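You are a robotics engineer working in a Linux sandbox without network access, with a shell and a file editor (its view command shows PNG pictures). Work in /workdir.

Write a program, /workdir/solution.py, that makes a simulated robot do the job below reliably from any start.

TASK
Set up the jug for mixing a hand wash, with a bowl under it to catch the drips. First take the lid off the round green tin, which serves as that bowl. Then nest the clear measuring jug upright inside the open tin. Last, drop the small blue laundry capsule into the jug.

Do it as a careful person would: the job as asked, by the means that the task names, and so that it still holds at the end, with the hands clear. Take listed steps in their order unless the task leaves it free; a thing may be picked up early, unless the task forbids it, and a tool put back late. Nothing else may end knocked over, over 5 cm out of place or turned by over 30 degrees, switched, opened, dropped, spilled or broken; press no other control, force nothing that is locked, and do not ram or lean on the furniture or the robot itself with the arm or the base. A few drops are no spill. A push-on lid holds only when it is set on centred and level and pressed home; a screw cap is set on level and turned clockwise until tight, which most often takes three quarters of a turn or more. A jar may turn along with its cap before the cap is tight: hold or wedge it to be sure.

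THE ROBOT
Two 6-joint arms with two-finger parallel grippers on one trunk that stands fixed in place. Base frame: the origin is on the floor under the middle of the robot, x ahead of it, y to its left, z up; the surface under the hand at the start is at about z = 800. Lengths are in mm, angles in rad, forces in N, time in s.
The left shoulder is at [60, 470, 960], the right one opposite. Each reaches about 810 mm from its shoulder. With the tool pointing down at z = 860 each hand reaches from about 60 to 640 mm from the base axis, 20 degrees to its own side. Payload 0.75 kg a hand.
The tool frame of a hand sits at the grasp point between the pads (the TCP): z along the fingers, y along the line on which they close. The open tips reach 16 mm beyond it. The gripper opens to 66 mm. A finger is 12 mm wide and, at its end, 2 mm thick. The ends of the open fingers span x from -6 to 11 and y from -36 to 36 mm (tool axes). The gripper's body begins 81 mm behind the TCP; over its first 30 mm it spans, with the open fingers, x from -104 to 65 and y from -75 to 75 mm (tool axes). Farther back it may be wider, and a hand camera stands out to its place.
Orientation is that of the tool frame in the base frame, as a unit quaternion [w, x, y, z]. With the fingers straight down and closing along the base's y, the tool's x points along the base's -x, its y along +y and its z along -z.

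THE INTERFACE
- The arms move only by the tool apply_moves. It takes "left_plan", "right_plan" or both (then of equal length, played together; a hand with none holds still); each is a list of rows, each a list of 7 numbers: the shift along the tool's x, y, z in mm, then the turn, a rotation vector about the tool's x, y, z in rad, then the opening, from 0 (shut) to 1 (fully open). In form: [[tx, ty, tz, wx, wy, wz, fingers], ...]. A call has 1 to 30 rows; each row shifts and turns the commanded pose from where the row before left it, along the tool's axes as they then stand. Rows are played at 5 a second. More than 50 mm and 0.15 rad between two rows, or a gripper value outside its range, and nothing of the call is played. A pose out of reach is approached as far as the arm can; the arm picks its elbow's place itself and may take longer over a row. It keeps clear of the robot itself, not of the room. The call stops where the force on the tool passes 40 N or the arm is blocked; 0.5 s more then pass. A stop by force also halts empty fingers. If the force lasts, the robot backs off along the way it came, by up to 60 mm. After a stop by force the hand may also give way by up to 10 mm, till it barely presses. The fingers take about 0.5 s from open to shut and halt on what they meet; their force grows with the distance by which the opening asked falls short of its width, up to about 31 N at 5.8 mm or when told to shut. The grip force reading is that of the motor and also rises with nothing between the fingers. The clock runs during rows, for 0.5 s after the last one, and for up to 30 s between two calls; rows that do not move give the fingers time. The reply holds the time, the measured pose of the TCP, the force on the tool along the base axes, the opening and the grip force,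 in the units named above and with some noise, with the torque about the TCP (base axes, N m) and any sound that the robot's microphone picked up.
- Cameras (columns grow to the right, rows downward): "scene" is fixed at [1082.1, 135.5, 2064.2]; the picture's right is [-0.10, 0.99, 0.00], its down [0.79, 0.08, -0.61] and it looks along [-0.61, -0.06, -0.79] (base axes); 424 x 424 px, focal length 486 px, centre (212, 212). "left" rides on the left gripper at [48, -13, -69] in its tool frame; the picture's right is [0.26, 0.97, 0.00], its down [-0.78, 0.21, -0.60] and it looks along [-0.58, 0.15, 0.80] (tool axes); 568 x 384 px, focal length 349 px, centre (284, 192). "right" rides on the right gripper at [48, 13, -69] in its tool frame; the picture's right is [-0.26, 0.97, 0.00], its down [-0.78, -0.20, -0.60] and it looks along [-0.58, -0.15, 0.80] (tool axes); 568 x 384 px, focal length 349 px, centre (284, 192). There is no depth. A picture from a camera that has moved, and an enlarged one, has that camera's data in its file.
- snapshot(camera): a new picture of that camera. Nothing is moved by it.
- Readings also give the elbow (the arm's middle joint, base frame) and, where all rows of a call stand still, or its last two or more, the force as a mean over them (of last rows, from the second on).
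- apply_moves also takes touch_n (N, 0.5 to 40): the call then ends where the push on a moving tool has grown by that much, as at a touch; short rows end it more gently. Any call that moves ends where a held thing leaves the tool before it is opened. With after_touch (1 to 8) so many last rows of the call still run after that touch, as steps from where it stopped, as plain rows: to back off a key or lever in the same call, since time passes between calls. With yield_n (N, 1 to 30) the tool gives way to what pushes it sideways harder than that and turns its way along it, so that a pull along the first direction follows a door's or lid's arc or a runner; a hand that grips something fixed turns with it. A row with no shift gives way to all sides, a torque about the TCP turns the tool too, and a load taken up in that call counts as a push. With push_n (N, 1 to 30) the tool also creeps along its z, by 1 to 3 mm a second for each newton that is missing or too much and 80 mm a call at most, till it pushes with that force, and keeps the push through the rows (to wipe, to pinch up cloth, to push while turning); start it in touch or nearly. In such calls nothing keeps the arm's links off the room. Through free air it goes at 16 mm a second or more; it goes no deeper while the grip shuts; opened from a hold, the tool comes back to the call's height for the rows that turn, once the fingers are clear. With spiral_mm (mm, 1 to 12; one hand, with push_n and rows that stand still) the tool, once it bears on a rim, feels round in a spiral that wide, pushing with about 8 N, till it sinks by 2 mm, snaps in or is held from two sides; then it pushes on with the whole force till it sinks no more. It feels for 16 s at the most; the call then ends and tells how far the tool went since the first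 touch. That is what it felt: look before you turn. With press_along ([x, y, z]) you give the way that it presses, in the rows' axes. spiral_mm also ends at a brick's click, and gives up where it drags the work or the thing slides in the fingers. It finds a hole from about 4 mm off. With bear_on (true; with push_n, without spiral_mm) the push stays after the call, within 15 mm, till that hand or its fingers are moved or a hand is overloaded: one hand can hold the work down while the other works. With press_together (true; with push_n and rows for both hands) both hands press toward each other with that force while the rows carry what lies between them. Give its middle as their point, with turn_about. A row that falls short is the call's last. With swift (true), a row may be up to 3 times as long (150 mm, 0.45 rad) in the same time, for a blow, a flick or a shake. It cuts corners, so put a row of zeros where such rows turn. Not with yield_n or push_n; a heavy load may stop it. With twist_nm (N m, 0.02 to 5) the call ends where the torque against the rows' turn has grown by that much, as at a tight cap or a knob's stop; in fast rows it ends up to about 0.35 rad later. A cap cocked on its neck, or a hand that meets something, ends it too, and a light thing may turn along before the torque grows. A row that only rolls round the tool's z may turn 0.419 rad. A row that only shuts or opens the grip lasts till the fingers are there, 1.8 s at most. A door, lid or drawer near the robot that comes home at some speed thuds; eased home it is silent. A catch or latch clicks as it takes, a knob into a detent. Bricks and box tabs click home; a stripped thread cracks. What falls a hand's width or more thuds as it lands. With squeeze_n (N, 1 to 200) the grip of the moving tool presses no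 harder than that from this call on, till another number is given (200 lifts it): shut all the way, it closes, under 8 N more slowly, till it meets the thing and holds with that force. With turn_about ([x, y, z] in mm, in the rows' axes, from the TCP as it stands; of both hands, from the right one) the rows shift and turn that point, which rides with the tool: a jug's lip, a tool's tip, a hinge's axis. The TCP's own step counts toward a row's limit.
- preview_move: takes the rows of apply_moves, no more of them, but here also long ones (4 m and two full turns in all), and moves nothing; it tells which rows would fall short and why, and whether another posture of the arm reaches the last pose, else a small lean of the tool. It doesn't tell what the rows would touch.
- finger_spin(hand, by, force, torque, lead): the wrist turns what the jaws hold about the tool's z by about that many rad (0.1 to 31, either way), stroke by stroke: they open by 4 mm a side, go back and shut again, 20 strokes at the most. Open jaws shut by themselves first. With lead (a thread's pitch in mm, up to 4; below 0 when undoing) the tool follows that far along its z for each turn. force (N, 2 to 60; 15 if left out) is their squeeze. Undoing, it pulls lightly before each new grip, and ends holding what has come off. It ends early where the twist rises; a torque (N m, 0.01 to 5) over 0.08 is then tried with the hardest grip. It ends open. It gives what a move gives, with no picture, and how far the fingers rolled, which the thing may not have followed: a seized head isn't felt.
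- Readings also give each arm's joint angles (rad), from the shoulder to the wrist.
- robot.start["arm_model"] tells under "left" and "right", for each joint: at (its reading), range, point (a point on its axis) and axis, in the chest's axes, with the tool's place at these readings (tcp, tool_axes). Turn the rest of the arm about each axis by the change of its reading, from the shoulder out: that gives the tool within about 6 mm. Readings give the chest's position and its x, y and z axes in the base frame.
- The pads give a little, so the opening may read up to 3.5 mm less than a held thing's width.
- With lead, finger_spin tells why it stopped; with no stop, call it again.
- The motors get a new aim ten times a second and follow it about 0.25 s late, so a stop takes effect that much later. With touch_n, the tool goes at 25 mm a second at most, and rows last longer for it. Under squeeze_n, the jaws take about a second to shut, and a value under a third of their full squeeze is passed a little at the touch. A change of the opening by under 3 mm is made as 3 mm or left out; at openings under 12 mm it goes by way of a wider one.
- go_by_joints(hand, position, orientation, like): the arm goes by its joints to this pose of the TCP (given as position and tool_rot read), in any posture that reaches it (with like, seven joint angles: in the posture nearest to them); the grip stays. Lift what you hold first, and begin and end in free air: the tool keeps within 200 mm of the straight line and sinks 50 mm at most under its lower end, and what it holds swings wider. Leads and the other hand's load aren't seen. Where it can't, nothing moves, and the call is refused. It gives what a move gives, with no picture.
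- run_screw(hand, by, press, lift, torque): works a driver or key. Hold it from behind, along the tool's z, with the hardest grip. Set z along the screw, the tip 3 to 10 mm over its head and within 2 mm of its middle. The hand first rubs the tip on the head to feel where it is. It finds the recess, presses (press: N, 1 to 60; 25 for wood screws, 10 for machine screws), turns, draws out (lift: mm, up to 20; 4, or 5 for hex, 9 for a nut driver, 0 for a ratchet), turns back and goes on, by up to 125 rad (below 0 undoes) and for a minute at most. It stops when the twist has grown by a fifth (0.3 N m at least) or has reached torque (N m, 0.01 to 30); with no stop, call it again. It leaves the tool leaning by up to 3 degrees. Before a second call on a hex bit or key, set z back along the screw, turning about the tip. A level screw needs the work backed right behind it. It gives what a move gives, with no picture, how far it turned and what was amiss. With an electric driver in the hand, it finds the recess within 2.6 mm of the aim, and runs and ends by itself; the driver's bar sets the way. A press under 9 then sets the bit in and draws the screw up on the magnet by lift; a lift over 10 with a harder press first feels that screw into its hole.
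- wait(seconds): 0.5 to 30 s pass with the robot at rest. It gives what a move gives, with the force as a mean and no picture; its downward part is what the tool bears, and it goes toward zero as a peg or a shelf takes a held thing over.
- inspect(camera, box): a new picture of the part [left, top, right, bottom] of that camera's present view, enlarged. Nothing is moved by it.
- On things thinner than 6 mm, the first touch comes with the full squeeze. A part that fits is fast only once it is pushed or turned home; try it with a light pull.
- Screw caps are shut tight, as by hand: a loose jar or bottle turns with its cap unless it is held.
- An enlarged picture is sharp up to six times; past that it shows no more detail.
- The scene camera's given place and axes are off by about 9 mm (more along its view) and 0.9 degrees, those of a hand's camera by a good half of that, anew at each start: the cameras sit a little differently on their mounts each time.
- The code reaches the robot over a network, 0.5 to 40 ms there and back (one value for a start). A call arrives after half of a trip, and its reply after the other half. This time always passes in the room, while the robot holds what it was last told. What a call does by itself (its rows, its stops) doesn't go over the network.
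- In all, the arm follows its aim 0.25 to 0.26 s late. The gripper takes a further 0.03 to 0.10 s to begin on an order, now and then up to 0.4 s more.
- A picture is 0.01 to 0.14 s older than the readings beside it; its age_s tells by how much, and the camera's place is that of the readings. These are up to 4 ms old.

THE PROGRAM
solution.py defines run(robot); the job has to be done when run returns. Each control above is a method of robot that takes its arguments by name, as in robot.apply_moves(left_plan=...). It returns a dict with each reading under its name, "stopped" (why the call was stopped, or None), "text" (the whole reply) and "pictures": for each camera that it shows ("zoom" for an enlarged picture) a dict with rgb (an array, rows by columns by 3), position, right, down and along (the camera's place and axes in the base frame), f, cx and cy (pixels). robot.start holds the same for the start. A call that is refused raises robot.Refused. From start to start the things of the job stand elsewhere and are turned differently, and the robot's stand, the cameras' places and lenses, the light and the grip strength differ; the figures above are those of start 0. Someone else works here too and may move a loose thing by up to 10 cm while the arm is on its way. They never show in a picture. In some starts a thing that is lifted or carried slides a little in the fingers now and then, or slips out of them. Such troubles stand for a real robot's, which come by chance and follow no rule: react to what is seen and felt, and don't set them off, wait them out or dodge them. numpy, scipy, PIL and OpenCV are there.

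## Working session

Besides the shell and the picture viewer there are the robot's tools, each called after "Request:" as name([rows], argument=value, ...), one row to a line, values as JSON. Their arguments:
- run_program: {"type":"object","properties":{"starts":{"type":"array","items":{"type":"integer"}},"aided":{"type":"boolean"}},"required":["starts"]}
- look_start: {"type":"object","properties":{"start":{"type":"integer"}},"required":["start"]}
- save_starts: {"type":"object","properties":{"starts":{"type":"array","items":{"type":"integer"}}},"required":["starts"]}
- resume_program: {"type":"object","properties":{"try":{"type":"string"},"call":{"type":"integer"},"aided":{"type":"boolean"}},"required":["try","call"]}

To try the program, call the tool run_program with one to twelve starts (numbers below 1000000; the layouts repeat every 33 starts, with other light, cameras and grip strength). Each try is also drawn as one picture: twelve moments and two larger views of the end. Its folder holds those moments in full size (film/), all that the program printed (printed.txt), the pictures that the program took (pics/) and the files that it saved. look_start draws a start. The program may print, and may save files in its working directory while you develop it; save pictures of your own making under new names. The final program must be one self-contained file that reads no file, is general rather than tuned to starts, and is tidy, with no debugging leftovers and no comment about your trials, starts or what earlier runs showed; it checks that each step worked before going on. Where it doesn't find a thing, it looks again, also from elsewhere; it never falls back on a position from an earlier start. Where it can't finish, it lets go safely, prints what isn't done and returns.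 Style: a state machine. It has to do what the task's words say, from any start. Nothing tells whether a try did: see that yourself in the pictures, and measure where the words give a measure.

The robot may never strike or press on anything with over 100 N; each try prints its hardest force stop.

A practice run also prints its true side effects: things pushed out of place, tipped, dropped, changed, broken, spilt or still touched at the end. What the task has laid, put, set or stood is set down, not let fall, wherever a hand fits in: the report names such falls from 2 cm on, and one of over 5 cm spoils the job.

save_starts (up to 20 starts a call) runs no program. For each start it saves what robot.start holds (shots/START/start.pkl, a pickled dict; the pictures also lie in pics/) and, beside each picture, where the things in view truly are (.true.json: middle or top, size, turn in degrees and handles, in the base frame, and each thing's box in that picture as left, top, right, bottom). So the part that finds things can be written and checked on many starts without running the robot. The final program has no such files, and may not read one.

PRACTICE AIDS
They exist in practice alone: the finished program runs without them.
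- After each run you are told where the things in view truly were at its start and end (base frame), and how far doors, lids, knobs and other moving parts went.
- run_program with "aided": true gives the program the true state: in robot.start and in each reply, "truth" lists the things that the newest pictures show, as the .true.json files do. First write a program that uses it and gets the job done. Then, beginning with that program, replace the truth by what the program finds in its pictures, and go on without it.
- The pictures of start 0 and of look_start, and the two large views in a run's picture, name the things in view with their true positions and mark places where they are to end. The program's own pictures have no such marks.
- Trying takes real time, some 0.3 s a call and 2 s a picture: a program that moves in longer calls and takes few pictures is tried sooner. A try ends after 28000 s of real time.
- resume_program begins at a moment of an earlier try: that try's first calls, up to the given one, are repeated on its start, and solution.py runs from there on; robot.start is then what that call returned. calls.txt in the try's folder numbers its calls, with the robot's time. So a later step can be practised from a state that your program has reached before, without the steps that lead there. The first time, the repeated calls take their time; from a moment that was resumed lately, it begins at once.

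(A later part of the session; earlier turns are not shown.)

View /workdir/v/m0.png

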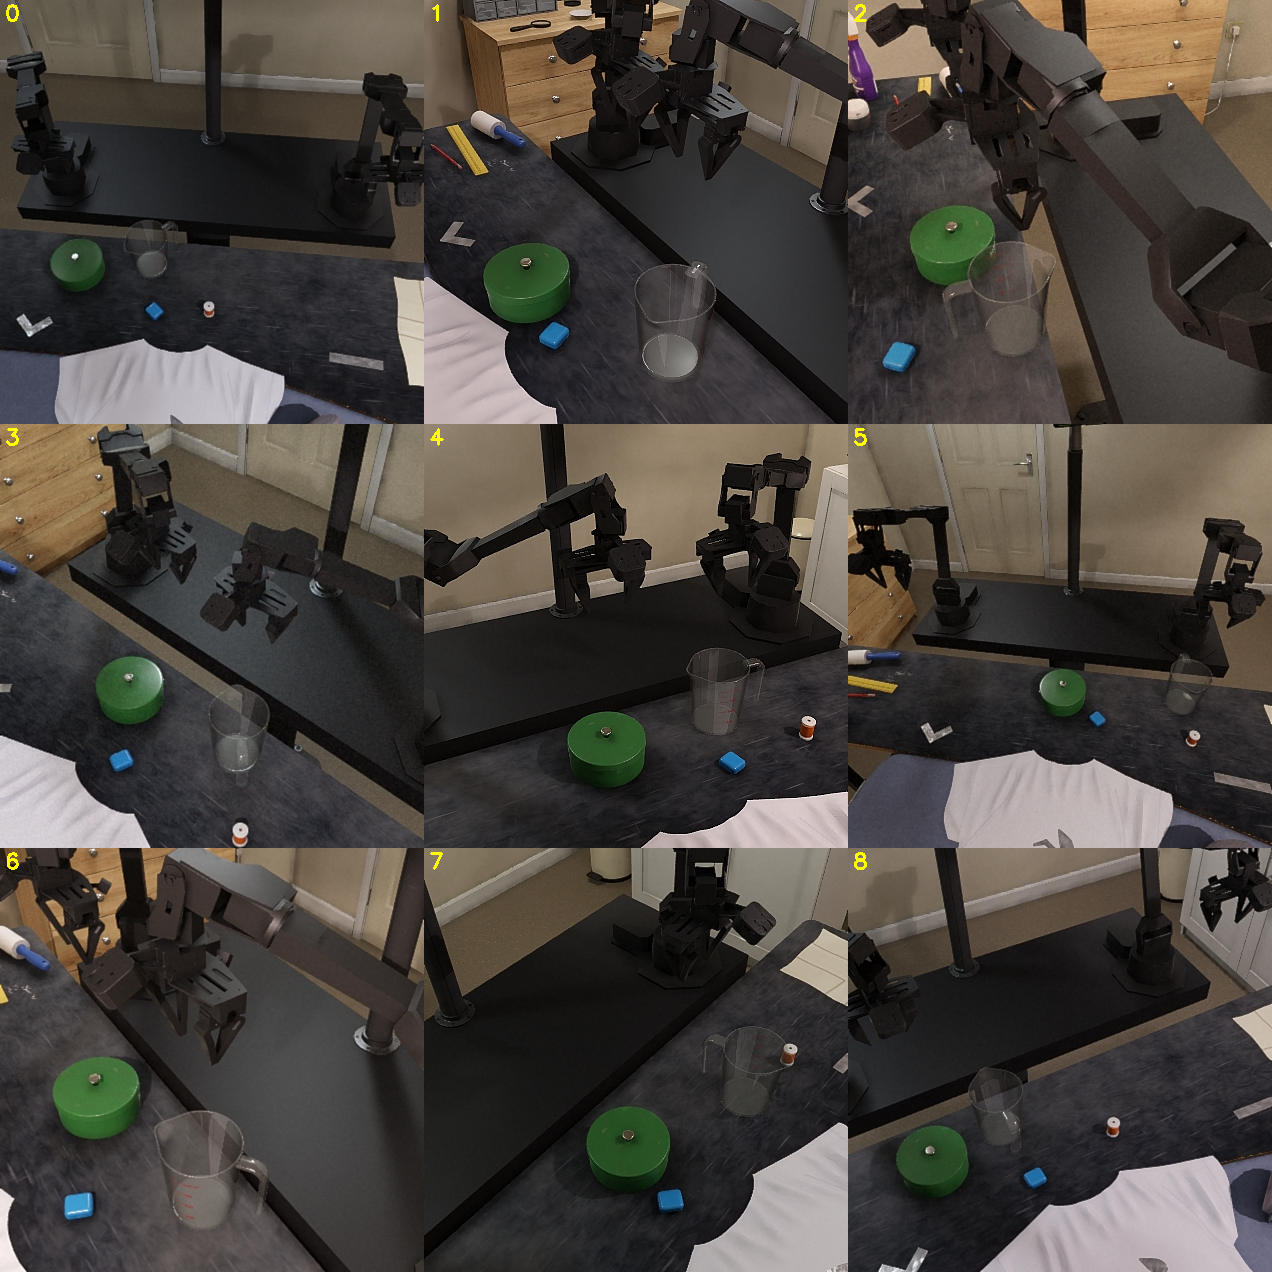

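View /workdir/v/m1.png

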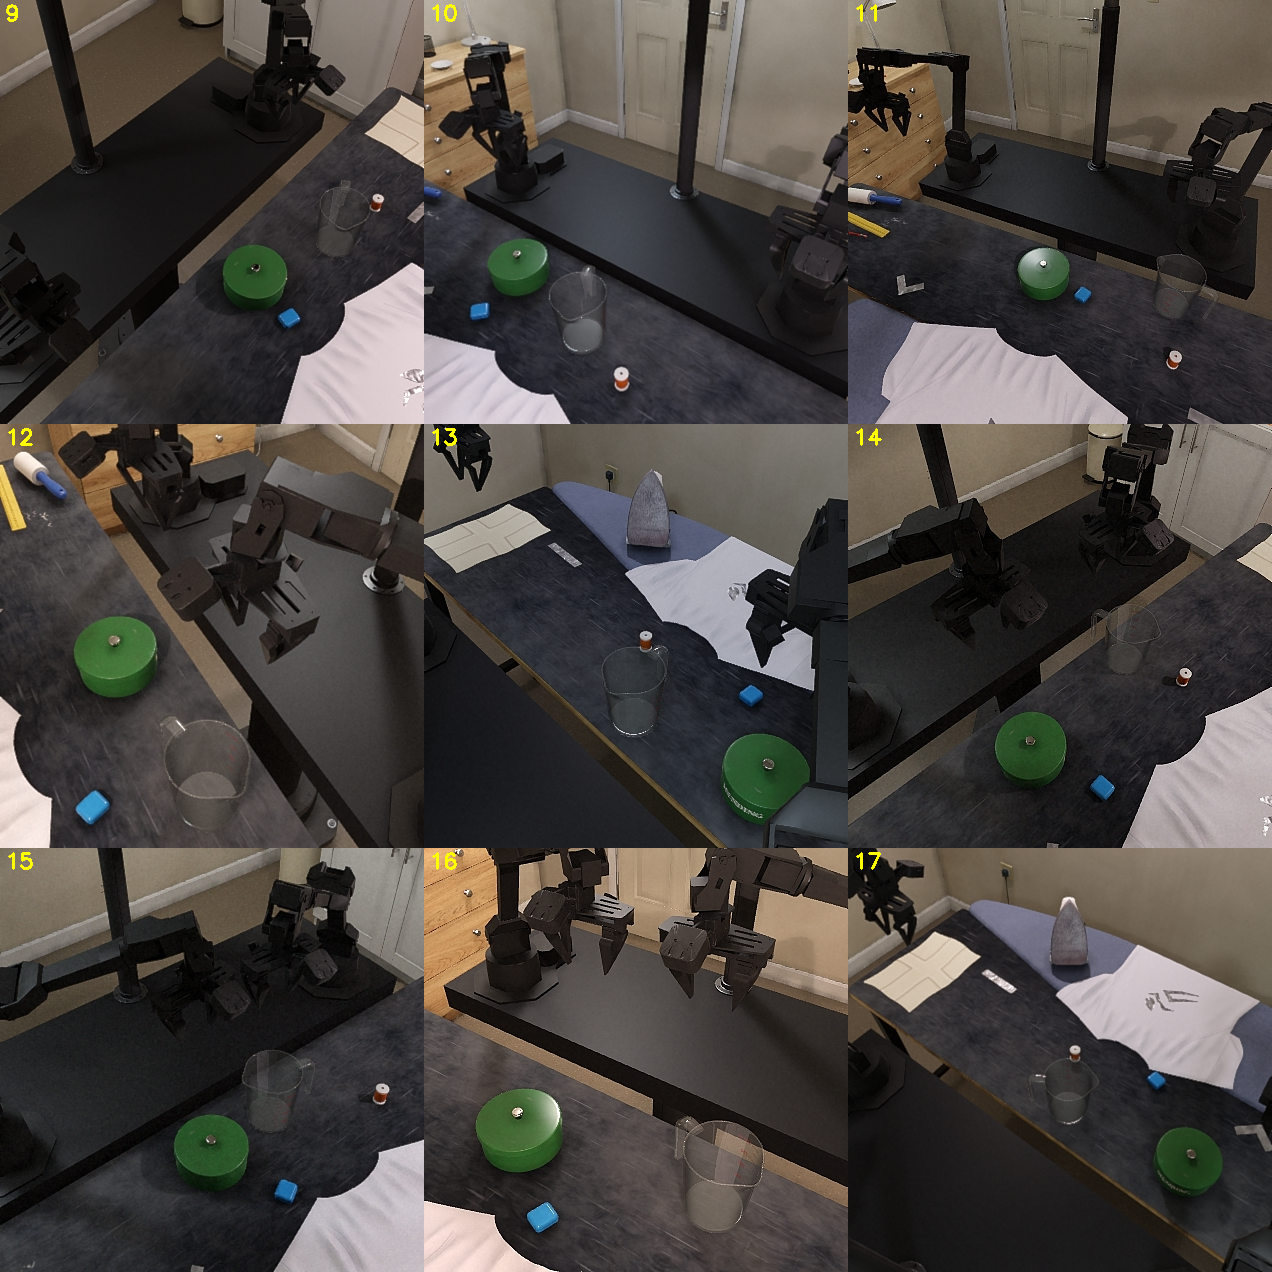

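View /workdir/v/m2.png

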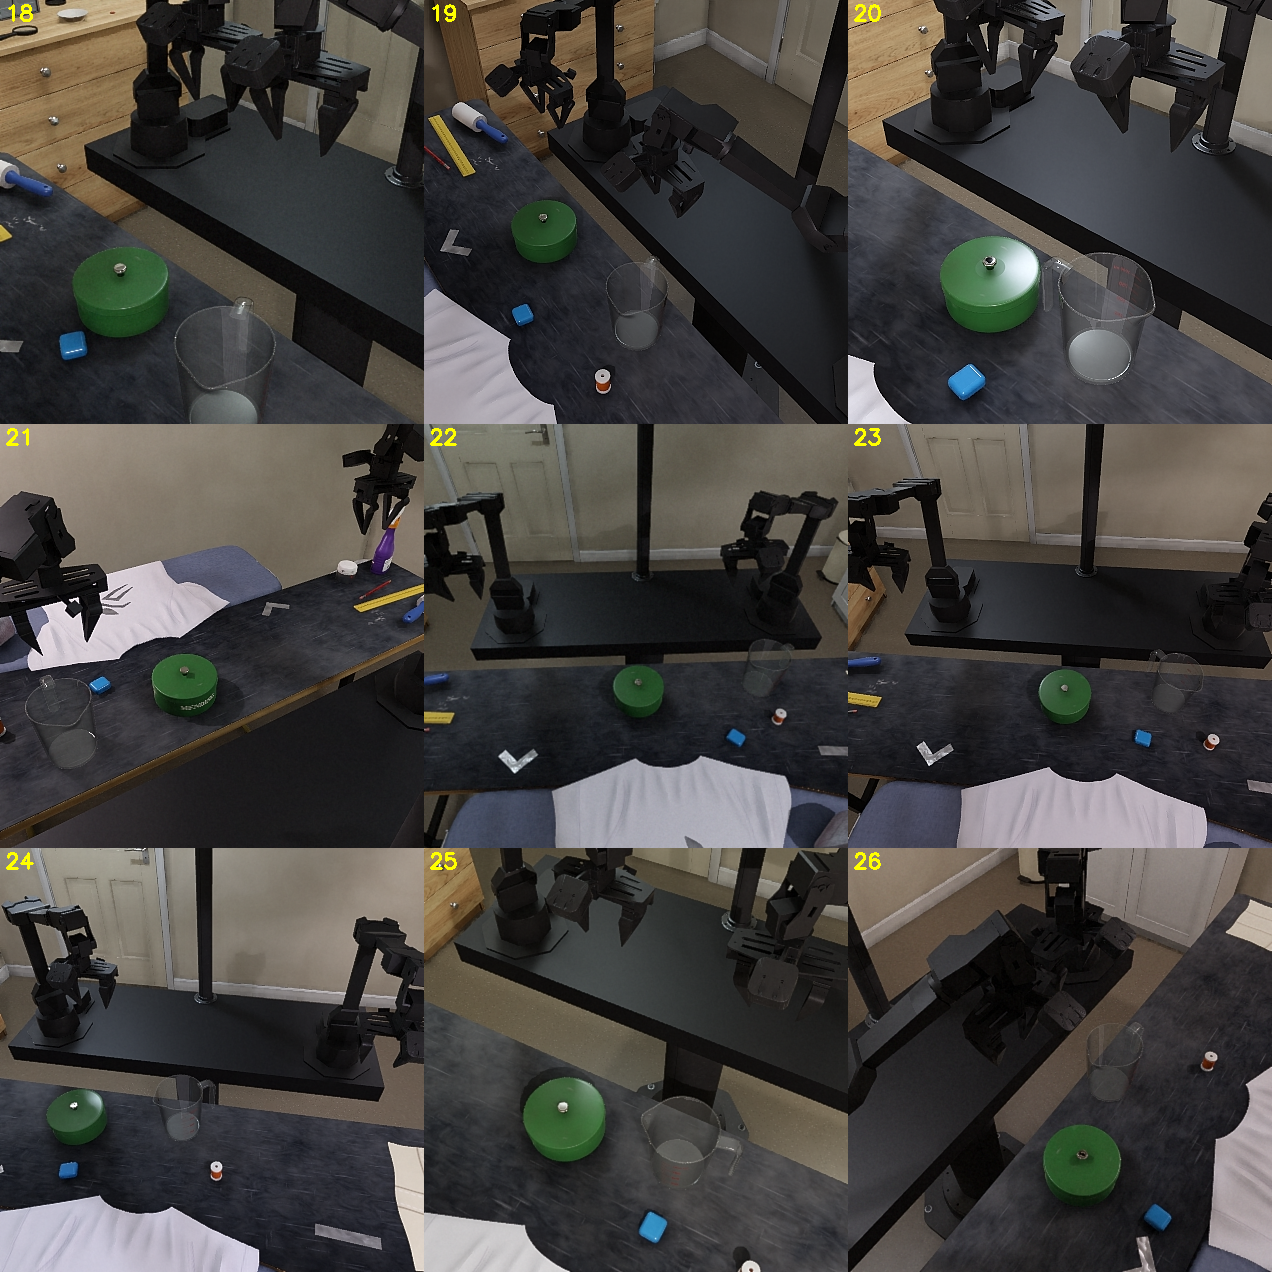

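View /workdir/v/m3.png

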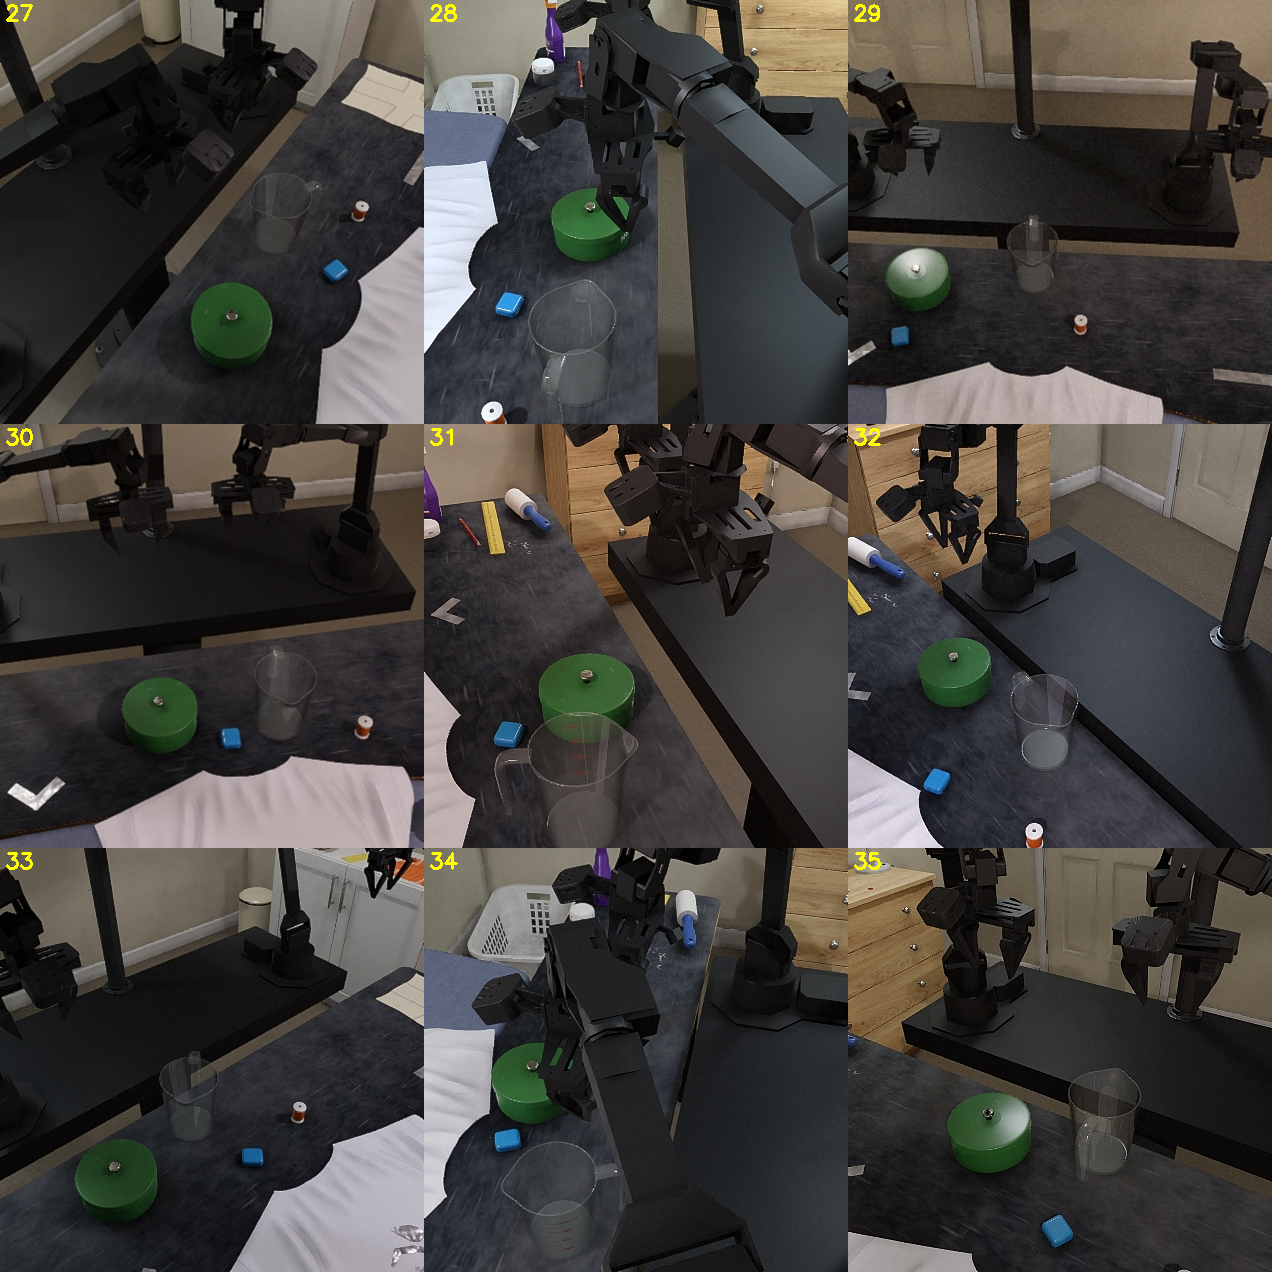

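```bash
cd /workdir && python3 -c "
import pickle,numpy as np,cv2
ims=[]
for s in [1,2,4]:
    d=pickle.load(open(f'shots/{s}/start.pkl','rb'))
    row=[]
    for c in ['left','right']:
        im=d['pictures'][c]['rgb'][...,::-1].copy()
        cv2.putText(im,f'{s} {c}',(5,20),0,0.7,(0,255,255),2)
        row.append(im)
    ims.append(np.hstack(row))
cv2.imwrite('v/h.png',np.vstack(ims))
from scipy.spatial.transform import Rotation as Ro
np.set_printoptions(precision=3,suppress=True,linewidth=200)
for s in range(8):
    d=pickle.load(open(f'shots/{s}/start.pkl','rb'))
    for c in ['left','right']:
        p=d['pictures'][c];q=d[c+'_tool_rot'];R=Ro.from_quat(q[1:]+q[:1]).as_matrix()
        print(s,c,p['f'],p['rgb'].shape,R.T@(p['position']-d[c+'_position']),R.T@p['right'],R.T@p['along'])
"
```

```text
0 left 348.9 (384, 568, 3) [ 46.94  -11.968 -69.244] [0.254 0.967 0.001] [-0.579  0.151  0.802]
0 right 348.9 (384, 568, 3) [ 47.846  14.521 -68.668] [-0.258  0.966  0.   ] [-0.578 -0.154  0.802]
1 left 348.9 (384, 568, 3) [ 46.915 -12.169 -69.171] [ 0.256  0.967 -0.001] [-0.578  0.154  0.801]
1 right 348.9 (384, 568, 3) [ 47.594  14.437 -68.938] [-0.257  0.967 -0.001] [-0.577 -0.153  0.802]
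2 left 348.9 (384, 568, 3) [ 48.676 -13.11  -68.94 ] [ 0.254  0.967 -0.001] [-0.577  0.152  0.803]
2 right 348.9 (384, 568, 3) [ 48.013  11.15  -68.705] [-0.257  0.966  0.   ] [-0.577 -0.153  0.802]
3 left 348.9 (384, 568, 3) [ 47.1   -13.395 -69.162] [0.256 0.967 0.001] [-0.579  0.152  0.801]
3 right 348.9 (384, 568, 3) [ 46.014  13.111 -68.86 ] [-0.256  0.967  0.   ] [-0.579 -0.154  0.801]
4 left 348.9 (384, 568, 3) [ 48.825 -13.683 -68.895] [ 0.258  0.966 -0.001] [-0.579  0.155  0.8  ]
4 right 348.9 (384, 568, 3) [ 47.191  10.606 -68.727] [-0.255  0.967  0.   ] [-0.579 -0.153  0.801]
5 left 348.9 (384, 568, 3) [ 48.115 -13.662 -69.04 ] [ 0.257  0.967 -0.001] [-0.577  0.154  0.802]
5 right 348.9 (384, 568, 3) [ 47.13   11.332 -68.903] [-0.255  0.967 -0.001] [-0.579 -0.152  0.801]
6 left 348.9 (384, 568, 3) [ 47.393 -11.7   -69.337] [ 0.255  0.967 -0.001] [-0.577  0.153  0.802]
6 right 348.9 (384, 568, 3) [ 48.813  14.287 -68.795] [-0.257  0.966  0.002] [-0.578 -0.156  0.801]
7 left 348.9 (384, 568, 3) [ 48.656 -13.344 -69.322] [0.257 0.967 0.   ] [-0.578  0.153  0.802]
7 right 348.9 (384, 568, 3) [ 47.892  11.057 -68.836] [-0.256  0.967 -0.001] [-0.579 -0.152  0.801]
```

View /workdir/v/h.png

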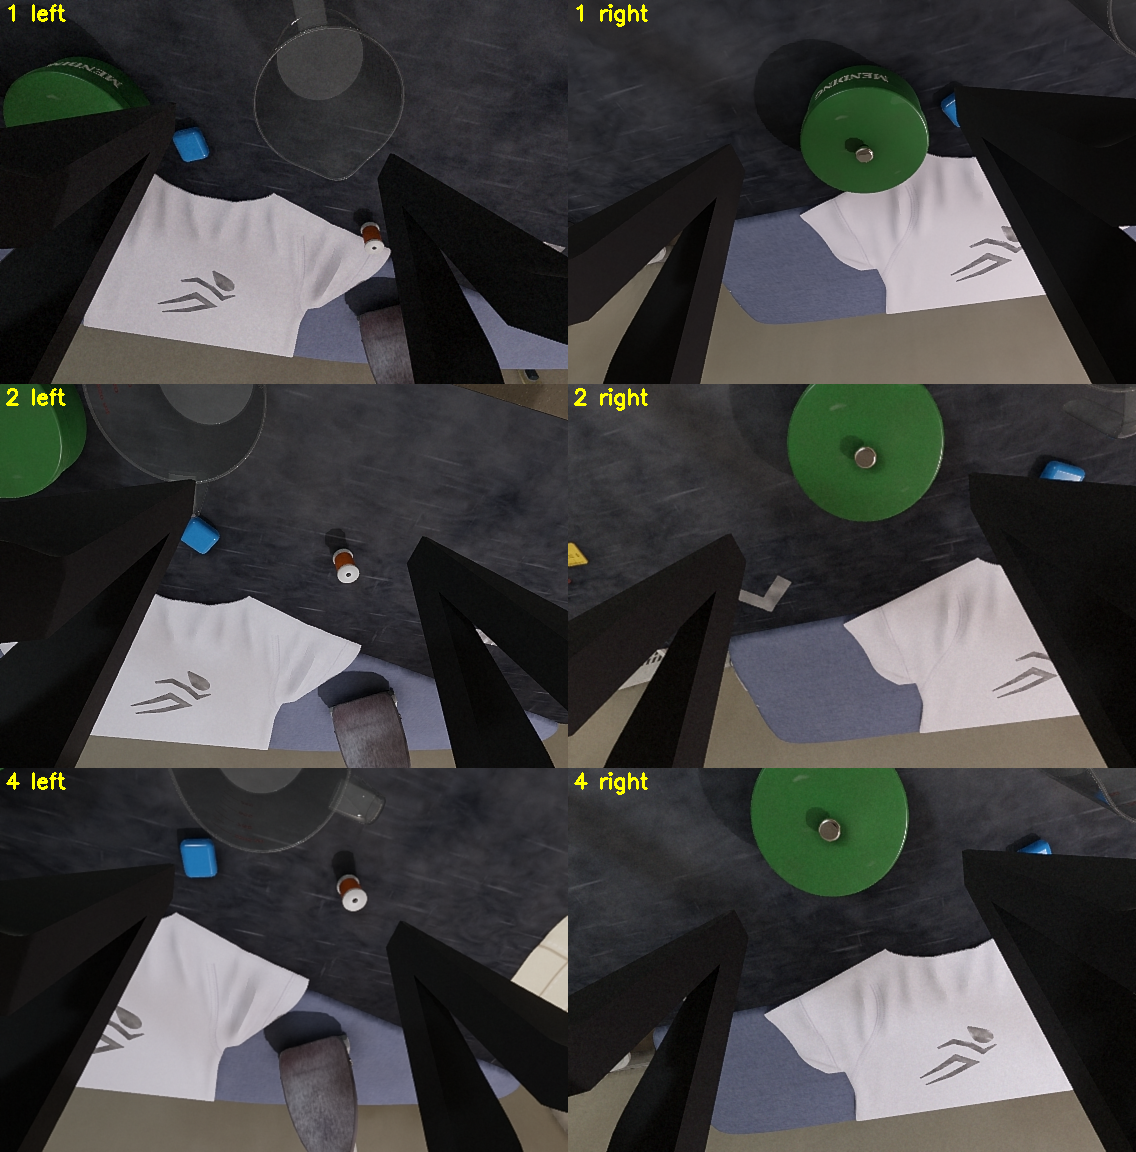

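```bash
cd /workdir && cat > solution.py <<'EOF'
import numpy as np, pickle, os, sys, time
from scipy.spatial.transform import Rotation as Ro
def run(robot):
    print(os.getcwd(), sys.version, os.path.exists('/workdir/shots'), [a for a in dir(robot) if not a.startswith('_')])
    s=robot.start
    T={t['name']:t for t in s['truth']} if isinstance(s['truth'],list) else s['truth']
    print(T.keys())
    c=s['pictures']['scene']
    def proj(p):
        d=np.array(p)-c['position']; z=d@c['along']
        return np.array([c['cx']+c['f']*(d@c['right'])/z,c['cy']+c['f']*(d@c['down'])/z])
    for n in ['lid','measuring jug']:
        u=proj(T[n]['centre'])
        r=robot.inspect(camera='scene',box=[int(u[0]-40),int(u[1]-40),int(u[0]+40),int(u[1]+40)])
        print(r['text']); print({k:(v if k!='rgb' else v.shape) for k,v in r['pictures']['zoom'].items()}, list(r.keys()))
    def show(r,tag):
        print(tag,r['clock'],r['right_position'],r['right_tool_rot'],r['right_contact_force'],r['right_finger_gap'],r['stopped'],list(r.get('pictures',{}).keys()))
    r=robot.apply_moves(right_plan=[[0,0,0,0,0,0,1]]); print(r['text']); show(r,'still')
    r=robot.apply_moves(right_plan=[[0,0,0,0,0,0,1]]); show(r,'still')
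    r=robot.apply_moves(right_plan=[[-25,0,25,0,0,0,1]]*4); show(r,'fwd100 down100')
    r=robot.wait(seconds=1); show(r,'wait')
    r=robot.apply_moves(right_plan=[[0,0,0,0,0,0,1]]); show(r,'still')
    for i in range(4):
        r=robot.apply_moves(right_plan=[[0,2,0,0,0,0,1]]); show(r,'y+2')
    for i in range(4):
        r=robot.apply_moves(right_plan=[[0,0,-2,0,0,0,1]]); show(r,'up2')
    r=robot.preview_move(right_plan=[[-600,0,0,0,0,0,1]]); print(r)
    r=robot.preview_move(right_plan=[[-60,0,0,0,0,0,1]]); print(r)
    r=robot.snapshot(camera='right'); print(r['text'],list(r.keys()))
    r=robot.inspect(camera='right',box=[0,0,568,384]); print(r['text'],r['pictures']['zoom']['rgb'].shape)
    r=robot.inspect(camera='right',box=[200,0,400,200]); print(r['text'],r['pictures']['zoom']['rgb'].shape)
    r=robot.go_by_joints(hand='right',position=[300,-340,1000],orientation=[0,0,1,0]); show(r,'gbj'); print(r['text'])
EOF
```

```text
(no output)
```

Request:
run_program(starts=[0], aided=true)

```text
start 0: the program ran to its end; ended at 12 s after 21 calls; force stops 0; side effects: none; picture: runs/003_start0/film.png
truly, at the start (base frame, mm): mending tin middle [370.0, -344.0, 830.0], turned -90.0 degrees; measuring jug middle [317.0, -125.0, 872.0], turned 135.0 degrees; laundry capsule middle [485.0, -98.0, 809.0], turned 50.0 degrees; lid middle [370.0, -344.0, 863.0], turned -90.0 degrees; reflector strip middle [570.0, 460.0, 800.0], its own corners [[563.0, 531.0, 800.0], [553.0, 391.0, 800.0], [577.0, 389.0, 800.0], [587.0, 529.0, 800.0]], 100% lying open; chevron reflector middle [554.0, -430.0, 800.0], its own corners [[527.0, -392.0, 800.0], [527.0, -468.0, 800.0], [590.0, -430.0, 800.0], [590.0, -430.0, 800.0]], 100% lying open
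truly, at the end (base frame, mm): mending tin middle [370.0, -344.0, 830.0], turned -90.0 degrees; measuring jug middle [317.0, -125.0, 872.0], turned 135.0 degrees; laundry capsule middle [485.0, -98.0, 809.0], turned 50.0 degrees; lid middle [370.0, -344.0, 863.0], turned -90.0 degrees; chevron reflector middle [554.0, -430.0, 800.0], its own corners [[527.0, -392.0, 800.0], [527.0, -468.0, 800.0], [590.0, -430.0, 800.0], [590.0, -430.0, 800.0]], 100% lying open; reflector strip middle [570.0, 460.0, 800.0], its own corners [[563.0, 531.0, 800.0], [553.0, 391.0, 800.0], [577.0, 389.0, 800.0], [587.0, 529.0, 800.0]], 100% lying open
[[563.0, 531.0, 800.0], [553.0, 391.0, 800.0], [577.0, 389.0, 800.0], [587.0, 529.0, 800.0]], 'lies_open': 1.0}], 'pictures': {}}
{'stopped': None, 'text': 'every row is in reach', 'every row is in reach': '', 'truth': [{'name': 'mending tin', 'centre': [370.0, -344.0, 830.0], 'size': [146.0, 146.0, 60.0], 'yaw': -90.0, 'tilt': 0, 'foot_top_z': [800.0, 860.0]}, {'name': 'measuring jug', 'centre': [317.0, -125.0, 872.0], 'size': [173.0, 120.0, 145.0], 'yaw': 135.0, 'tilt': 0, 'foot_top_z': [800.0, 945.0], 'handles': [[260.0, -68.0, 880.0]]}, {'name': 'laundry capsule', 'centre': [485.0, -98.0, 809.0], 'size': [42.0, 37.0, 19.0], 'yaw': 50.0, 'tilt': 0, 'foot_top_z': [800.0, 819.0]}, {'name': 'lid', 'centre': [370.0, -344.0, 863.0], 'size': [152.0, 152.0, 34.0], 'yaw': -90.0, 'tilt': 0, 'foot_top_z': [846.0, 880.0], 'handles': [[370.0, -344.0, 875.0]]}, {'name': 'chevron reflector', 'centre': [554.0, -430.0, 800.0], 'corners': [[590.0, -430.0, 800.0], [543.0, -378.0, 800.0], [527.0, -392.0, 800.0], [543.0, -482.0, 800.0]], 'top_z': 800.0, 'own_corners': [[527.0, -392.0, 800.0], [527.0, -468.0, 800.0], [590.0, -430.0, 800.0], [590.0, -430.0,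 800.0]], 'lies_open': 1.0}, {'name': 'reflector strip', 'centre': [570.0, 460.0, 800.0], 'corners': [[587.0, 529.0, 800.0], [563.0, 531.0, 800.0], [553.0, 391.0, 800.0], [577.0, 389.0, 800.0]], 'top_z': 800.0, 'own_corners': [[563.0, 531.0, 800.0], [553.0, 391.0, 800.0], [577.0, 389.0, 800.0], [587.0, 529.0, 800.0]], 'lies_open': 1.0}], 'pictures': {}}
taken ['stopped', 'text', 'taken', 'truth', 'pictures']
1.00 times; it has an f, cx and cy of its own (384, 568, 3)
1.92 times; it has an f, cx and cy of its own (384, 568, 3)
gbj 11.9 [302.2, -340.8, 993.7] [-0.011, 0.001, 1.0, -0.007] [12.7, 5.8, 3.9] 65.9 None []
clock: 11.9
left_position: [300.1, 469.8, 1158.2]
left_tool_rot: [-0.003, -0.001, 1.0, 0.001]
left_contact_force: [0.3, 0.5, -1.1]
left_torque: [-0.03, -0.15, -0.02]
left_finger_gap: 65.9
left_finger_force: 0.1
left_joint angles: [0.003, -0.337, 0.0, 1.585, -0.002, 1.901, 0.002]
left_elbow: [17.0, 469.9, 1263.0]
right_position: [302.2, -340.8, 993.7]
right_tool_rot: [-0.011, 0.001, 1.0, -0.007]
right_contact_force: [12.7, 5.8, 3.9]
right_torque: [-0.24, 0.34, 0.02]
right_finger_gap: 65.9
right_finger_force: 0.0
right_joint angles: [0.492, -0.234, 0.0, 2.049, -0.002, 1.354, 0.492]
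right_elbow: [49.9, -475.9, 1266.0]
chest position: [0.1, 0.1, 959.9]
chest axes: [[1.0, 0.0, 0.0], [0.0, 1.0, 0.0], [0.0, 0.0, 1.0]]
```

```bash
cd /workdir && ls -R runs/003_start0 | head -60; cut -c1-330 runs/003_start0/printed.txt | head -48; cat runs/003_start0/calls.txt | cut -c1-200 | head -5
```

```text
runs/003_start0:
calls.txt
film
film.png
pics
printed.txt
solution.py

runs/003_start0/film:
00_0s.png
01_0s.png
02_5s.png
03_5s.png
04_5s.png
05_5s.png
06_10s.png
07_10s.png
08_10s.png
09_10s.png
10_12s.png
11_12s.png

runs/003_start0/pics:
000_left.json
000_left.png
000_right.json
000_right.png
000_scene.json
000_scene.png
001_zoom.json
001_zoom.png
002_zoom.json
002_zoom.png
020_right.json
020_right.png
021_zoom.json
021_zoom.png
022_zoom.json
022_zoom.png
/workdir/runs/003_start0 3.13.15 (main, Aug  5 2026, 12:25:43) [GCC 15.3.0] True ['Refused', 'start']
dict_keys(['mending tin', 'measuring jug', 'laundry capsule', 'lid', 'reflector strip', 'chevron reflector'])
5.30 times; it has an f, cx and cy of its own
{'position': array([1082.1,  135.5, 2064.2]), 'right': array([-0.1015,  0.9948,  0.    ]), 'down': array([ 0.7892,  0.0805, -0.6089]), 'along': array([-0.6057, -0.0618, -0.7933]), 'f': 2575.8, 'cx': 954.0, 'cy': -21.2, 'age_s': 0.035, 'rgb': (424, 424, 3)} ['stopped', 'text', '5.30 times; it has an f, cx and cy of its own', 'tru
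5.30 times; it has an f, cx and cy of its own
{'position': array([1082.1,  135.5, 2064.2]), 'right': array([-0.1015,  0.9948,  0.    ]), 'down': array([ 0.7892,  0.0805, -0.6089]), 'along': array([-0.6057, -0.0618, -0.7933]), 'f': 2575.8, 'cx': 540.6, 'cy': 31.8, 'age_s': 0.021, 'rgb': (424, 424, 3)} ['stopped', 'text', '5.30 times; it has an f, cx and cy of its own', 'trut
clock: 0.8
left_position: [300.2, 469.9, 1158.2]
left_tool_rot: [-0.003, -0.001, 1.0, 0.001]
left_contact_force: [0.0, 0.9, -0.5]
left_mean force: [-0.8, 0.47, -0.85]
left_torque: [-0.06, -0.25, -0.02]
left_finger_gap: 65.9
left_finger_force: 0.0
left_joint angles: [0.002, -0.337, 0.0, 1.585, -0.002, 1.901, 0.002]
left_elbow: [17.0, 469.9, 1263.0]
right_position: [263.5, -370.2, 1133.4]
right_tool_rot: [-0.002, -0.001, 1.0, -0.003]
right_contact_force: [-1.7, -2.2, -3.7]
right_mean force: [-1.78, -1.65, -2.64]
right_torque: [0.24, -0.18, 0.06]
right_finger_gap: 65.9
right_finger_force: 0.1
right_joint angles: [0.459, -0.403, 0.0, 1.726, -0.003, 1.826, 0.456]
right_elbow: [4.0, -498.0, 1258.9]
right joints allow a turn about the tool's z of: [2.443, -3.491]
chest position: [0.1, 0.1, 959.9]
chest axes: [[1.0, 0.0, 0.0], [0.0, 1.0, 0.0], [0.0, 0.0, 1.0]]
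still 0.8 [263.5, -370.2, 1133.4] [-0.002, -0.001, 1.0, -0.003] [-1.7, -2.2, -3.7] 65.9 None []
still 1.5 [263.5, -370.2, 1133.4] [-0.002, -0.001, 1.0, -0.003] [-1.8, -3.0, -3.0] 65.9 None []
fwd100 down100 2.8 [360.9, -369.3, 1037.8] [0.0, -0.001, 1.0, -0.002] [-0.9, 0.4, 6.2] 65.9 None []
wait 4.3 [361.7, -369.2, 1036.5] [-0.001, -0.001, 1.0, -0.002] [-1.1, 0.3, 4.6] 65.9 None []
still 5.0 [361.7, -369.3, 1036.4] [-0.001, 0.0, 1.0, -0.002] [-1.6, 0.0, 4.9] 65.9 None []
y+2 5.8 [361.9, -369.3, 1035.5] [-0.002, 0.0, 1.0, -0.002] [-2.7, -2.0, 4.2] 65.9 None []
y+2 6.5 [361.6, -367.7, 1035.0] [-0.003, -0.002, 1.0, -0.003] [-8.1, -2.9, -1.9] 65.9 None []
y+2 7.2 [361.2, -365.8, 1034.7] [-0.003, -0.002, 1.0, -0.003] [-6.7, -3.3, 0.1] 65.9 None []
y+2 7.9 [360.7, -363.7, 1033.5] [-0.004, -0.001, 1.0, -0.003] [-8.9, -4.0, -3.2] 65.9 None []
up2 8.6 [361.1, -362.8, 1033.8] [-0.003, -0.002, 1.0, -0.003] [-11.9, -4.3, -7.5] 65.9 None []
up2 9.3 [360.8, -363.1, 1035.3] [-0.004, -0.002, 1.0, -0.004] [-10.9, -4.5, -9.3] 65.9 None []
up2 10.1 [361.6, -362.7, 1037.4] [-0.003, -0.002, 1.0, -0.003] [-11.5, -5.0, -8.3] 65.9 None []
up2 10.8 [361.2, -362.7, 1038.6] [-0.004, -0.002, 1.0, -0.004] [-10.6, -4.9, -8.8] 65.9 None []
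{'stopped': None, 'text': 'right hand would fall short: row 1 (row 1: the arm is stretched; short by 379.0 mm and 0.0 rad; no clear posture reaches the last pose from here)', 'right hand would fall short': 'row 1 (row 1: the arm is stretched; short by 379.0 mm and 0.0 rad; no clear posture reaches the last pose from here)', 'tru
{'stopped': None, 'text': 'every row is in reach', 'every row is in reach': '', 'truth': [{'name': 'mending tin', 'centre': [370.0, -344.0, 830.0], 'size': [146.0, 146.0, 60.0], 'yaw': -90.0, 'tilt': 0, 'foot_top_z': [800.0, 860.0]}, {'name': 'measuring jug', 'centre': [317.0, -125.0, 872.0], 'size': [173.0, 120.0, 145.0], 'yaw'
taken ['stopped', 'text', 'taken', 'truth', 'pictures']
1.00 times; it has an f, cx and cy of its own (384, 568, 3)
1.92 times; it has an f, cx and cy of its own (384, 568, 3)
gbj 11.9 [302.2, -340.8, 993.7] [-0.011, 0.001, 1.0, -0.007] [12.7, 5.8, 3.9] 65.9 None []
clock: 11.9
1 0.0 s inspect
2 0.1 s inspect
3 0.8 s apply_moves
4 1.5 s apply_moves
5 2.8 s apply_moves
```

```bash
cd /workdir && python3 -c "
import cv2,numpy as np
p='runs/003_start0/pics/'
a=np.hstack([cv2.resize(cv2.imread(p+f),(568,568),interpolation=cv2.INTER_CUBIC) for f in ['001_zoom.png','002_zoom.png']])
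b=np.hstack([cv2.imread(p+f) for f in ['020_right.png','022_zoom.png']])
cv2.imwrite('v/a.png',np.vstack([a,b]))
print(cv2.imread('runs/003_start0/film.png').shape,cv2.imread('runs/003_start0/film/00_0s.png').shape)
"
```

```text
(1000, 1280, 3) (400, 640, 3)
```

View /workdir/v/a.png

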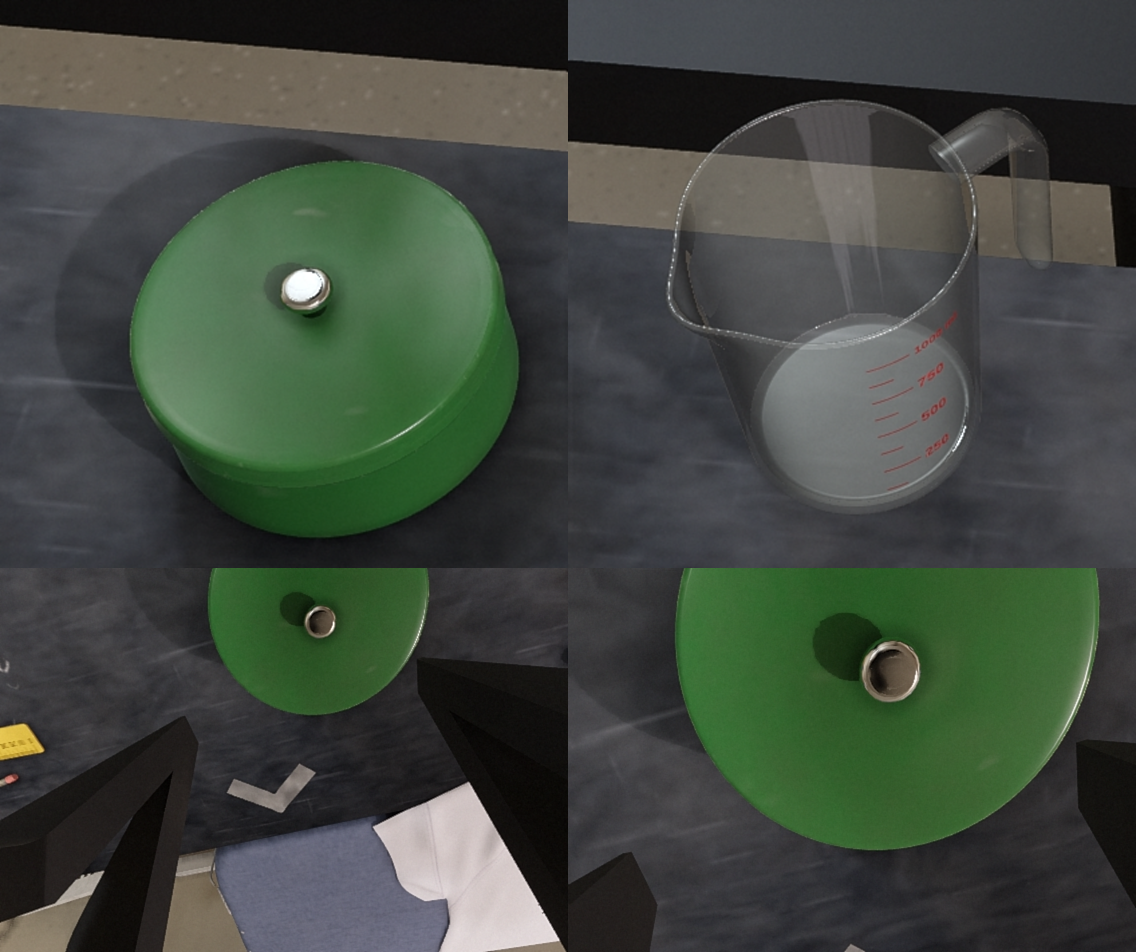

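View /workdir/runs/003_start0/film.png

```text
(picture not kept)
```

```bash
cd /workdir && ls . runs v
```

```text
.:
pics
runs
shots
solution.py
start0
v

runs:
003_start0

v:
a.png
h.png
m0.png
m1.png
m2.png
m3.png
```

```bash
cd /workdir && cat > dev0.py <<'EOF'
import json,pickle,numpy as np
np.set_printoptions(precision=1,suppress=True,linewidth=200)
for s in range(40):
    d=pickle.load(open(f'shots/{s}/start.pkl','rb'))
    out=[]
    for c in ['scene','left','right']:
        p=d['pictures'][c];H,W=p['rgb'].shape[:2]
        t=json.load(open(f'shots/{s}/pics/000_{c}.true.json'))['things']
        E=[]
        for x in t:
            if 'box' in x and x['name'] in('lid','laundry capsule','thread spool'):
                b=x['box']
                if b[0]<=0 or b[1]<=0 or b[2]>=W or b[3]>=H: continue
                P=np.array(x['centre'])
                if x['name']=='lid':
                    a=np.linspace(0,6.28,60);P=np.vstack([np.c_[P[0]+76*np.cos(a),P[1]+76*np.sin(a),0*a+z] for z in (846,860)])
                else: P=P[None]
                D=P-p['position'];z=D@p['along'];u=p['cx']+p['f']*(D@p['right'])/z;v=p['cy']+p['f']*(D@p['down'])/z
                e=np.array([(b[0]+b[2])/2-(u.min()+u.max())/2,(b[1]+b[3])/2-(v.min()+v.max())/2])
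                E.append(np.degrees(e/p['f']))
        out.append(f"{c} {np.median(E,0) if E else ''}".ljust(22))
    print(s,*out)
EOF
python3 dev0.py
```

```text
0 scene [0.3 0.3]        left                   right [-0.   2.4]     
1 scene [ 0.7 -1.3]      left [ 5.3 -0.3]       right [-1.1 -5.1]     
2 scene [-0.9 -0.1]      left [-1.2 -0.5]       right [ 1.4 -2.1]     
3 scene [-0.2  0.7]      left [-1.8  2. ]       right [0.  4.6]       
4 scene [ 0.4 -0.2]      left [-3.4 -1.5]       right [-3.3 -1.8]     
5 scene [0.7 0.2]        left [ 0.4 -0.8]       right                 
6 scene [ 0.1 -0.4]      left [-2.9 -1.3]       right [-0.6 -2.9]     
7 scene [ 0.4 -1.1]      left [-0.9 -0.1]       right                 
8 scene [ 0.2 -0.5]      left                   right [-0.7  2.5]     
9 scene [-0.  0.]        left [ 0.6 -1. ]       right                 
10 scene [-0.3  1. ]      left [ 6.  -2.5]       right [-2.9  2. ]     
11 scene [ 0.4 -0.3]      left [-1.1  1.1]       right                 
12 scene [-1.5  0. ]      left [ 2.5 -0.9]       right [-0.8  0.5]     
13 scene [-0.3  0.1]      left                   right [-2.7  1.9]     
14 scene [-0.5 -0.9]      left [0.6 1.7]         right [-0.5 -2.3]     
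15 scene [ 0.7 -1. ]      left [4.3 1.5]         right [-5.2  0.7]     
16 scene [-0.5  0.2]      left [-1.6  0.1]       right [-3.8 -0.9]     
17 scene [ 0.8 -0.5]      left                   right                 
18 scene [0.6 0.5]        left [-0.7 -0.5]       right [-3.3 -1.6]     
19 scene [ 0.1 -0.6]      left [4.2 3. ]         right                 
20 scene [-0.2 -0.4]      left [-1.3  1.3]       right                 
21 scene [-1.1  0.1]      left [-0.5 -1.7]       right                 
22 scene [0.3 0. ]        left [-3.2 -2.2]       right                 
23 scene [0.3 0. ]        left [-2.7 -0.6]       right                 
24 scene [-0.5  0.2]      left                   right [ 0.3 -1.6]     
25 scene [0.1 0.1]        left [-1.3 -3.4]       right [ 0.7 -2.6]     
26 scene [-0.3  0. ]      left                   right [ 1.7 -0.9]     
27 scene [ 0.8 -1.2]      left [-1.2 -0.3]       right [ 2.7 -2.4]     
28 scene [0.4 0.7]        left [2.1 0.8]         right [ 3.2 -1.6]     
29 scene [-0.9  0.1]      left                   right [-2.6  0.6]     
30 scene [ 0. -0.]        left [1.7 1.3]         right [-5.9  1.1]     
31 scene [-0.  -0.3]      left [2.5 0.5]         right [ 0.9 -3.7]     
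32 scene [-0.6  1.5]      left                   right [-1.8 -2.5]     
33 scene [-0.2 -0.5]      left                   right [-1.1  1.7]     
34 scene [ 0.1 -0.6]      left [3.6 1. ]         right [-0.3 -5.6]     
35 scene [ 0.8 -0. ]      left [-3.1 -1.4]       right [ 0.9 -3.2]     
36 scene [0.7 0.6]        left [-2.6  2. ]       right [-2.1  3.5]     
37 scene [-0.2 -0.1]      left [-3.2 -1.7]       right [-3.6  1.2]     
38 scene [-0.3 -1.2]      left [ 2.3 -0.9]       right                 
39 scene [-0.6 -0.9]      left [-1.5 -0.9]       right [-0.4 -0.1]     
```

```bash
cd /workdir && mkdir -p dev && cat > dev/basic.py <<'EOF'
import numpy as np, pickle
from scipy.spatial.transform import Rotation as Ro
np.set_printoptions(precision=1,suppress=True,linewidth=200)
DOWN=np.diag([-1.,1.,-1.])
def rz(a): return Ro.from_rotvec([0,0,a]).as_matrix()
def ry(a): return Ro.from_rotvec([0,a,0]).as_matrix()
def rx(a): return Ro.from_rotvec([a,0,0]).as_matrix()
def tool(yaw,lean=0,roll=0): return rz(yaw)@rx(roll)@ry(-lean)@DOWN
class Bot:
    def __init__(s,robot):
        s.r=robot; s.s=dict(robot.start); s.open={'left':1.,'right':1.}; s.log=[]; s.n=0
        s.truth=robot.start.get('truth')
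    def call(s,name,**k):
        r=getattr(s.r,name)(**k); s.n+=1
        if 'left_position' in r: s.s=r
        if 'truth' in r: s.truth=r['truth']
        s.log.append(dict(n=s.n,name=name,args=k,reply=r,state={a:b for a,b in s.s.items() if a not in('pictures','truth','text')}))
        return r
    def T(s,n): return next(t for t in s.truth if t['name']==n)
    def pos(s,h): return np.array(s.s[h+'_position'])
    def rot(s,h):
        q=s.s[h+'_tool_rot']; return Ro.from_quat(q[1:]+q[:1]).as_matrix()
    def show(s,h,tag):
        r=s.s; print(s.n,tag,r['clock'],r[h+'_position'],'F',r[h+'_contact_force'],'gap',r[h+'_finger_gap'],r[h+'_finger_force'],r['stopped'],[l for l in r['text'].split('\n') if 'sound' in l or 'hear' in l])
    def move(s,h,p,R=None,step=25,tag='',**k):
        p0,R0=s.pos(h),s.rot(h); R=R0 if R is None else R
        w=Ro.from_matrix(R0.T@R).as_rotvec(); d=np.array(p)-p0
        n=min(30,int(max(np.linalg.norm(d)/step,np.linalg.norm(w)/0.12))+1)
        rows=[[*(Ro.from_rotvec(w*i/n).as_matrix().T@R0.T@d/n),*(w/n),s.open[h]] for i in range(n)]
        r=s.call('apply_moves',**{h+'_plan':[[float(x) for x in a] for a in rows]},**k); s.show(h,tag+f' ->{np.array(p)}'); return r
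    def grip(s,h,v,n=3,**k):
        s.open[h]=v; r=s.call('apply_moves',**{h+'_plan':[[0,0,0,0,0,0,v]]*n},**k); s.show(h,f'grip {v}'); return r
    def snap(s,c): return s.call('snapshot',camera=c)['pictures'][c]
    def zoom(s,P,mm=150):
        c=s.r.start['pictures']['scene'] if 'scene' in s.r.start['pictures'] else s.scene
        d=np.array(P)-c['position']; z=d@c['along']; u=c['cx']+c['f']*(d@c['right'])/z; v=c['cy']+c['f']*(d@c['down'])/z
        h=max(36,int(mm*c['f']/z)); u=int(np.clip(u,h,424-h)); v=int(np.clip(v,h,424-h))
        return s.call('inspect',camera='scene',box=[u-h,v-h,u+h,v+h])['pictures']['zoom']
    def tr(s,*names):
        for n in names:
            try: t=s.T(n); print('    truth',n,t['centre'],t['yaw'],t['tilt'],t['foot_top_z'])
            except StopIteration: print('    no',n)
    def save(s): pickle.dump(s.log,open('log.pkl','wb'))
EOF
cat > solution.py <<'EOF'
import sys; sys.path.insert(0,'/workdir/dev')
from basic import *
def run(robot):
    b=Bot(robot); h='right'
    try:
        k=np.array(b.T('lid')['handles'][0])
        R=tool(0.3)
        b.move(h,k+[-10,0,90],R); b.move(h,k+[-10,0,90],R); b.snap(h)
        b.move(h,k+[0,0,40],R); b.move(h,k+[0,0,40],R); b.snap(h)
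        b.grip(h,0); b.snap(h); b.zoom(k+[0,0,60])
        b.grip(h,0.6); b.snap(h)
        b.move(h,k+[0,0,-10],R,step=4,touch_n=5); b.snap(h); b.zoom(k+[0,0,30])
        b.move(h,b.pos(h)+[0,0,3],R)
        b.grip(h,0); b.snap(h); b.tr('lid','mending tin')
        for i in range(3):
            b.move(h,b.pos(h)+[0,0,12],R,step=4); b.tr('lid','mending tin')
        b.zoom(k+[0,0,30]); b.tr('lid','mending tin')
        b.move(h,b.pos(h)+[0,0,40],R,step=8); b.zoom(k+[0,0,30]); b.tr('lid','mending tin')
    finally: b.save()
EOF
cat > dev/mont.py <<'EOF'
import sys,glob,cv2,numpy as np,os
# usage: mont.py rundir cols width [ids...]
d=sys.argv[1];cols=int(sys.argv[2]);w=int(sys.argv[3]);ids=sys.argv[4:]
fs=sorted(glob.glob(d+'/pics/*.png'))
if ids: fs=[f for i in ids for f in fs if os.path.basename(f).startswith(i.zfill(3))]
else: fs=[f for f in fs if not os.path.basename(f).startswith('000')]
h=int(w*0.75);ims=[]
for f in fs:
    im=cv2.imread(f);k=min(w/im.shape[1],h/im.shape[0]);im=cv2.resize(im,None,fx=k,fy=k,interpolation=cv2.INTER_AREA)
    im=(255*(im/255.)**0.75).astype(np.uint8)
    t=np.zeros((h,w,3),np.uint8);t[:im.shape[0],:im.shape[1]]=im[:h,:w];cv2.putText(t,os.path.basename(f)[:-4],(3,14),0,0.5,(0,255,255),1);ims.append(t)
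while len(ims)%cols: ims.append(ims[0]*0)
cv2.imwrite('/workdir/v/a.png',np.vstack([np.hstack(ims[i:i+cols]) for i in range(0,len(ims),cols)]))
EOF
```

```text
(no output)
```

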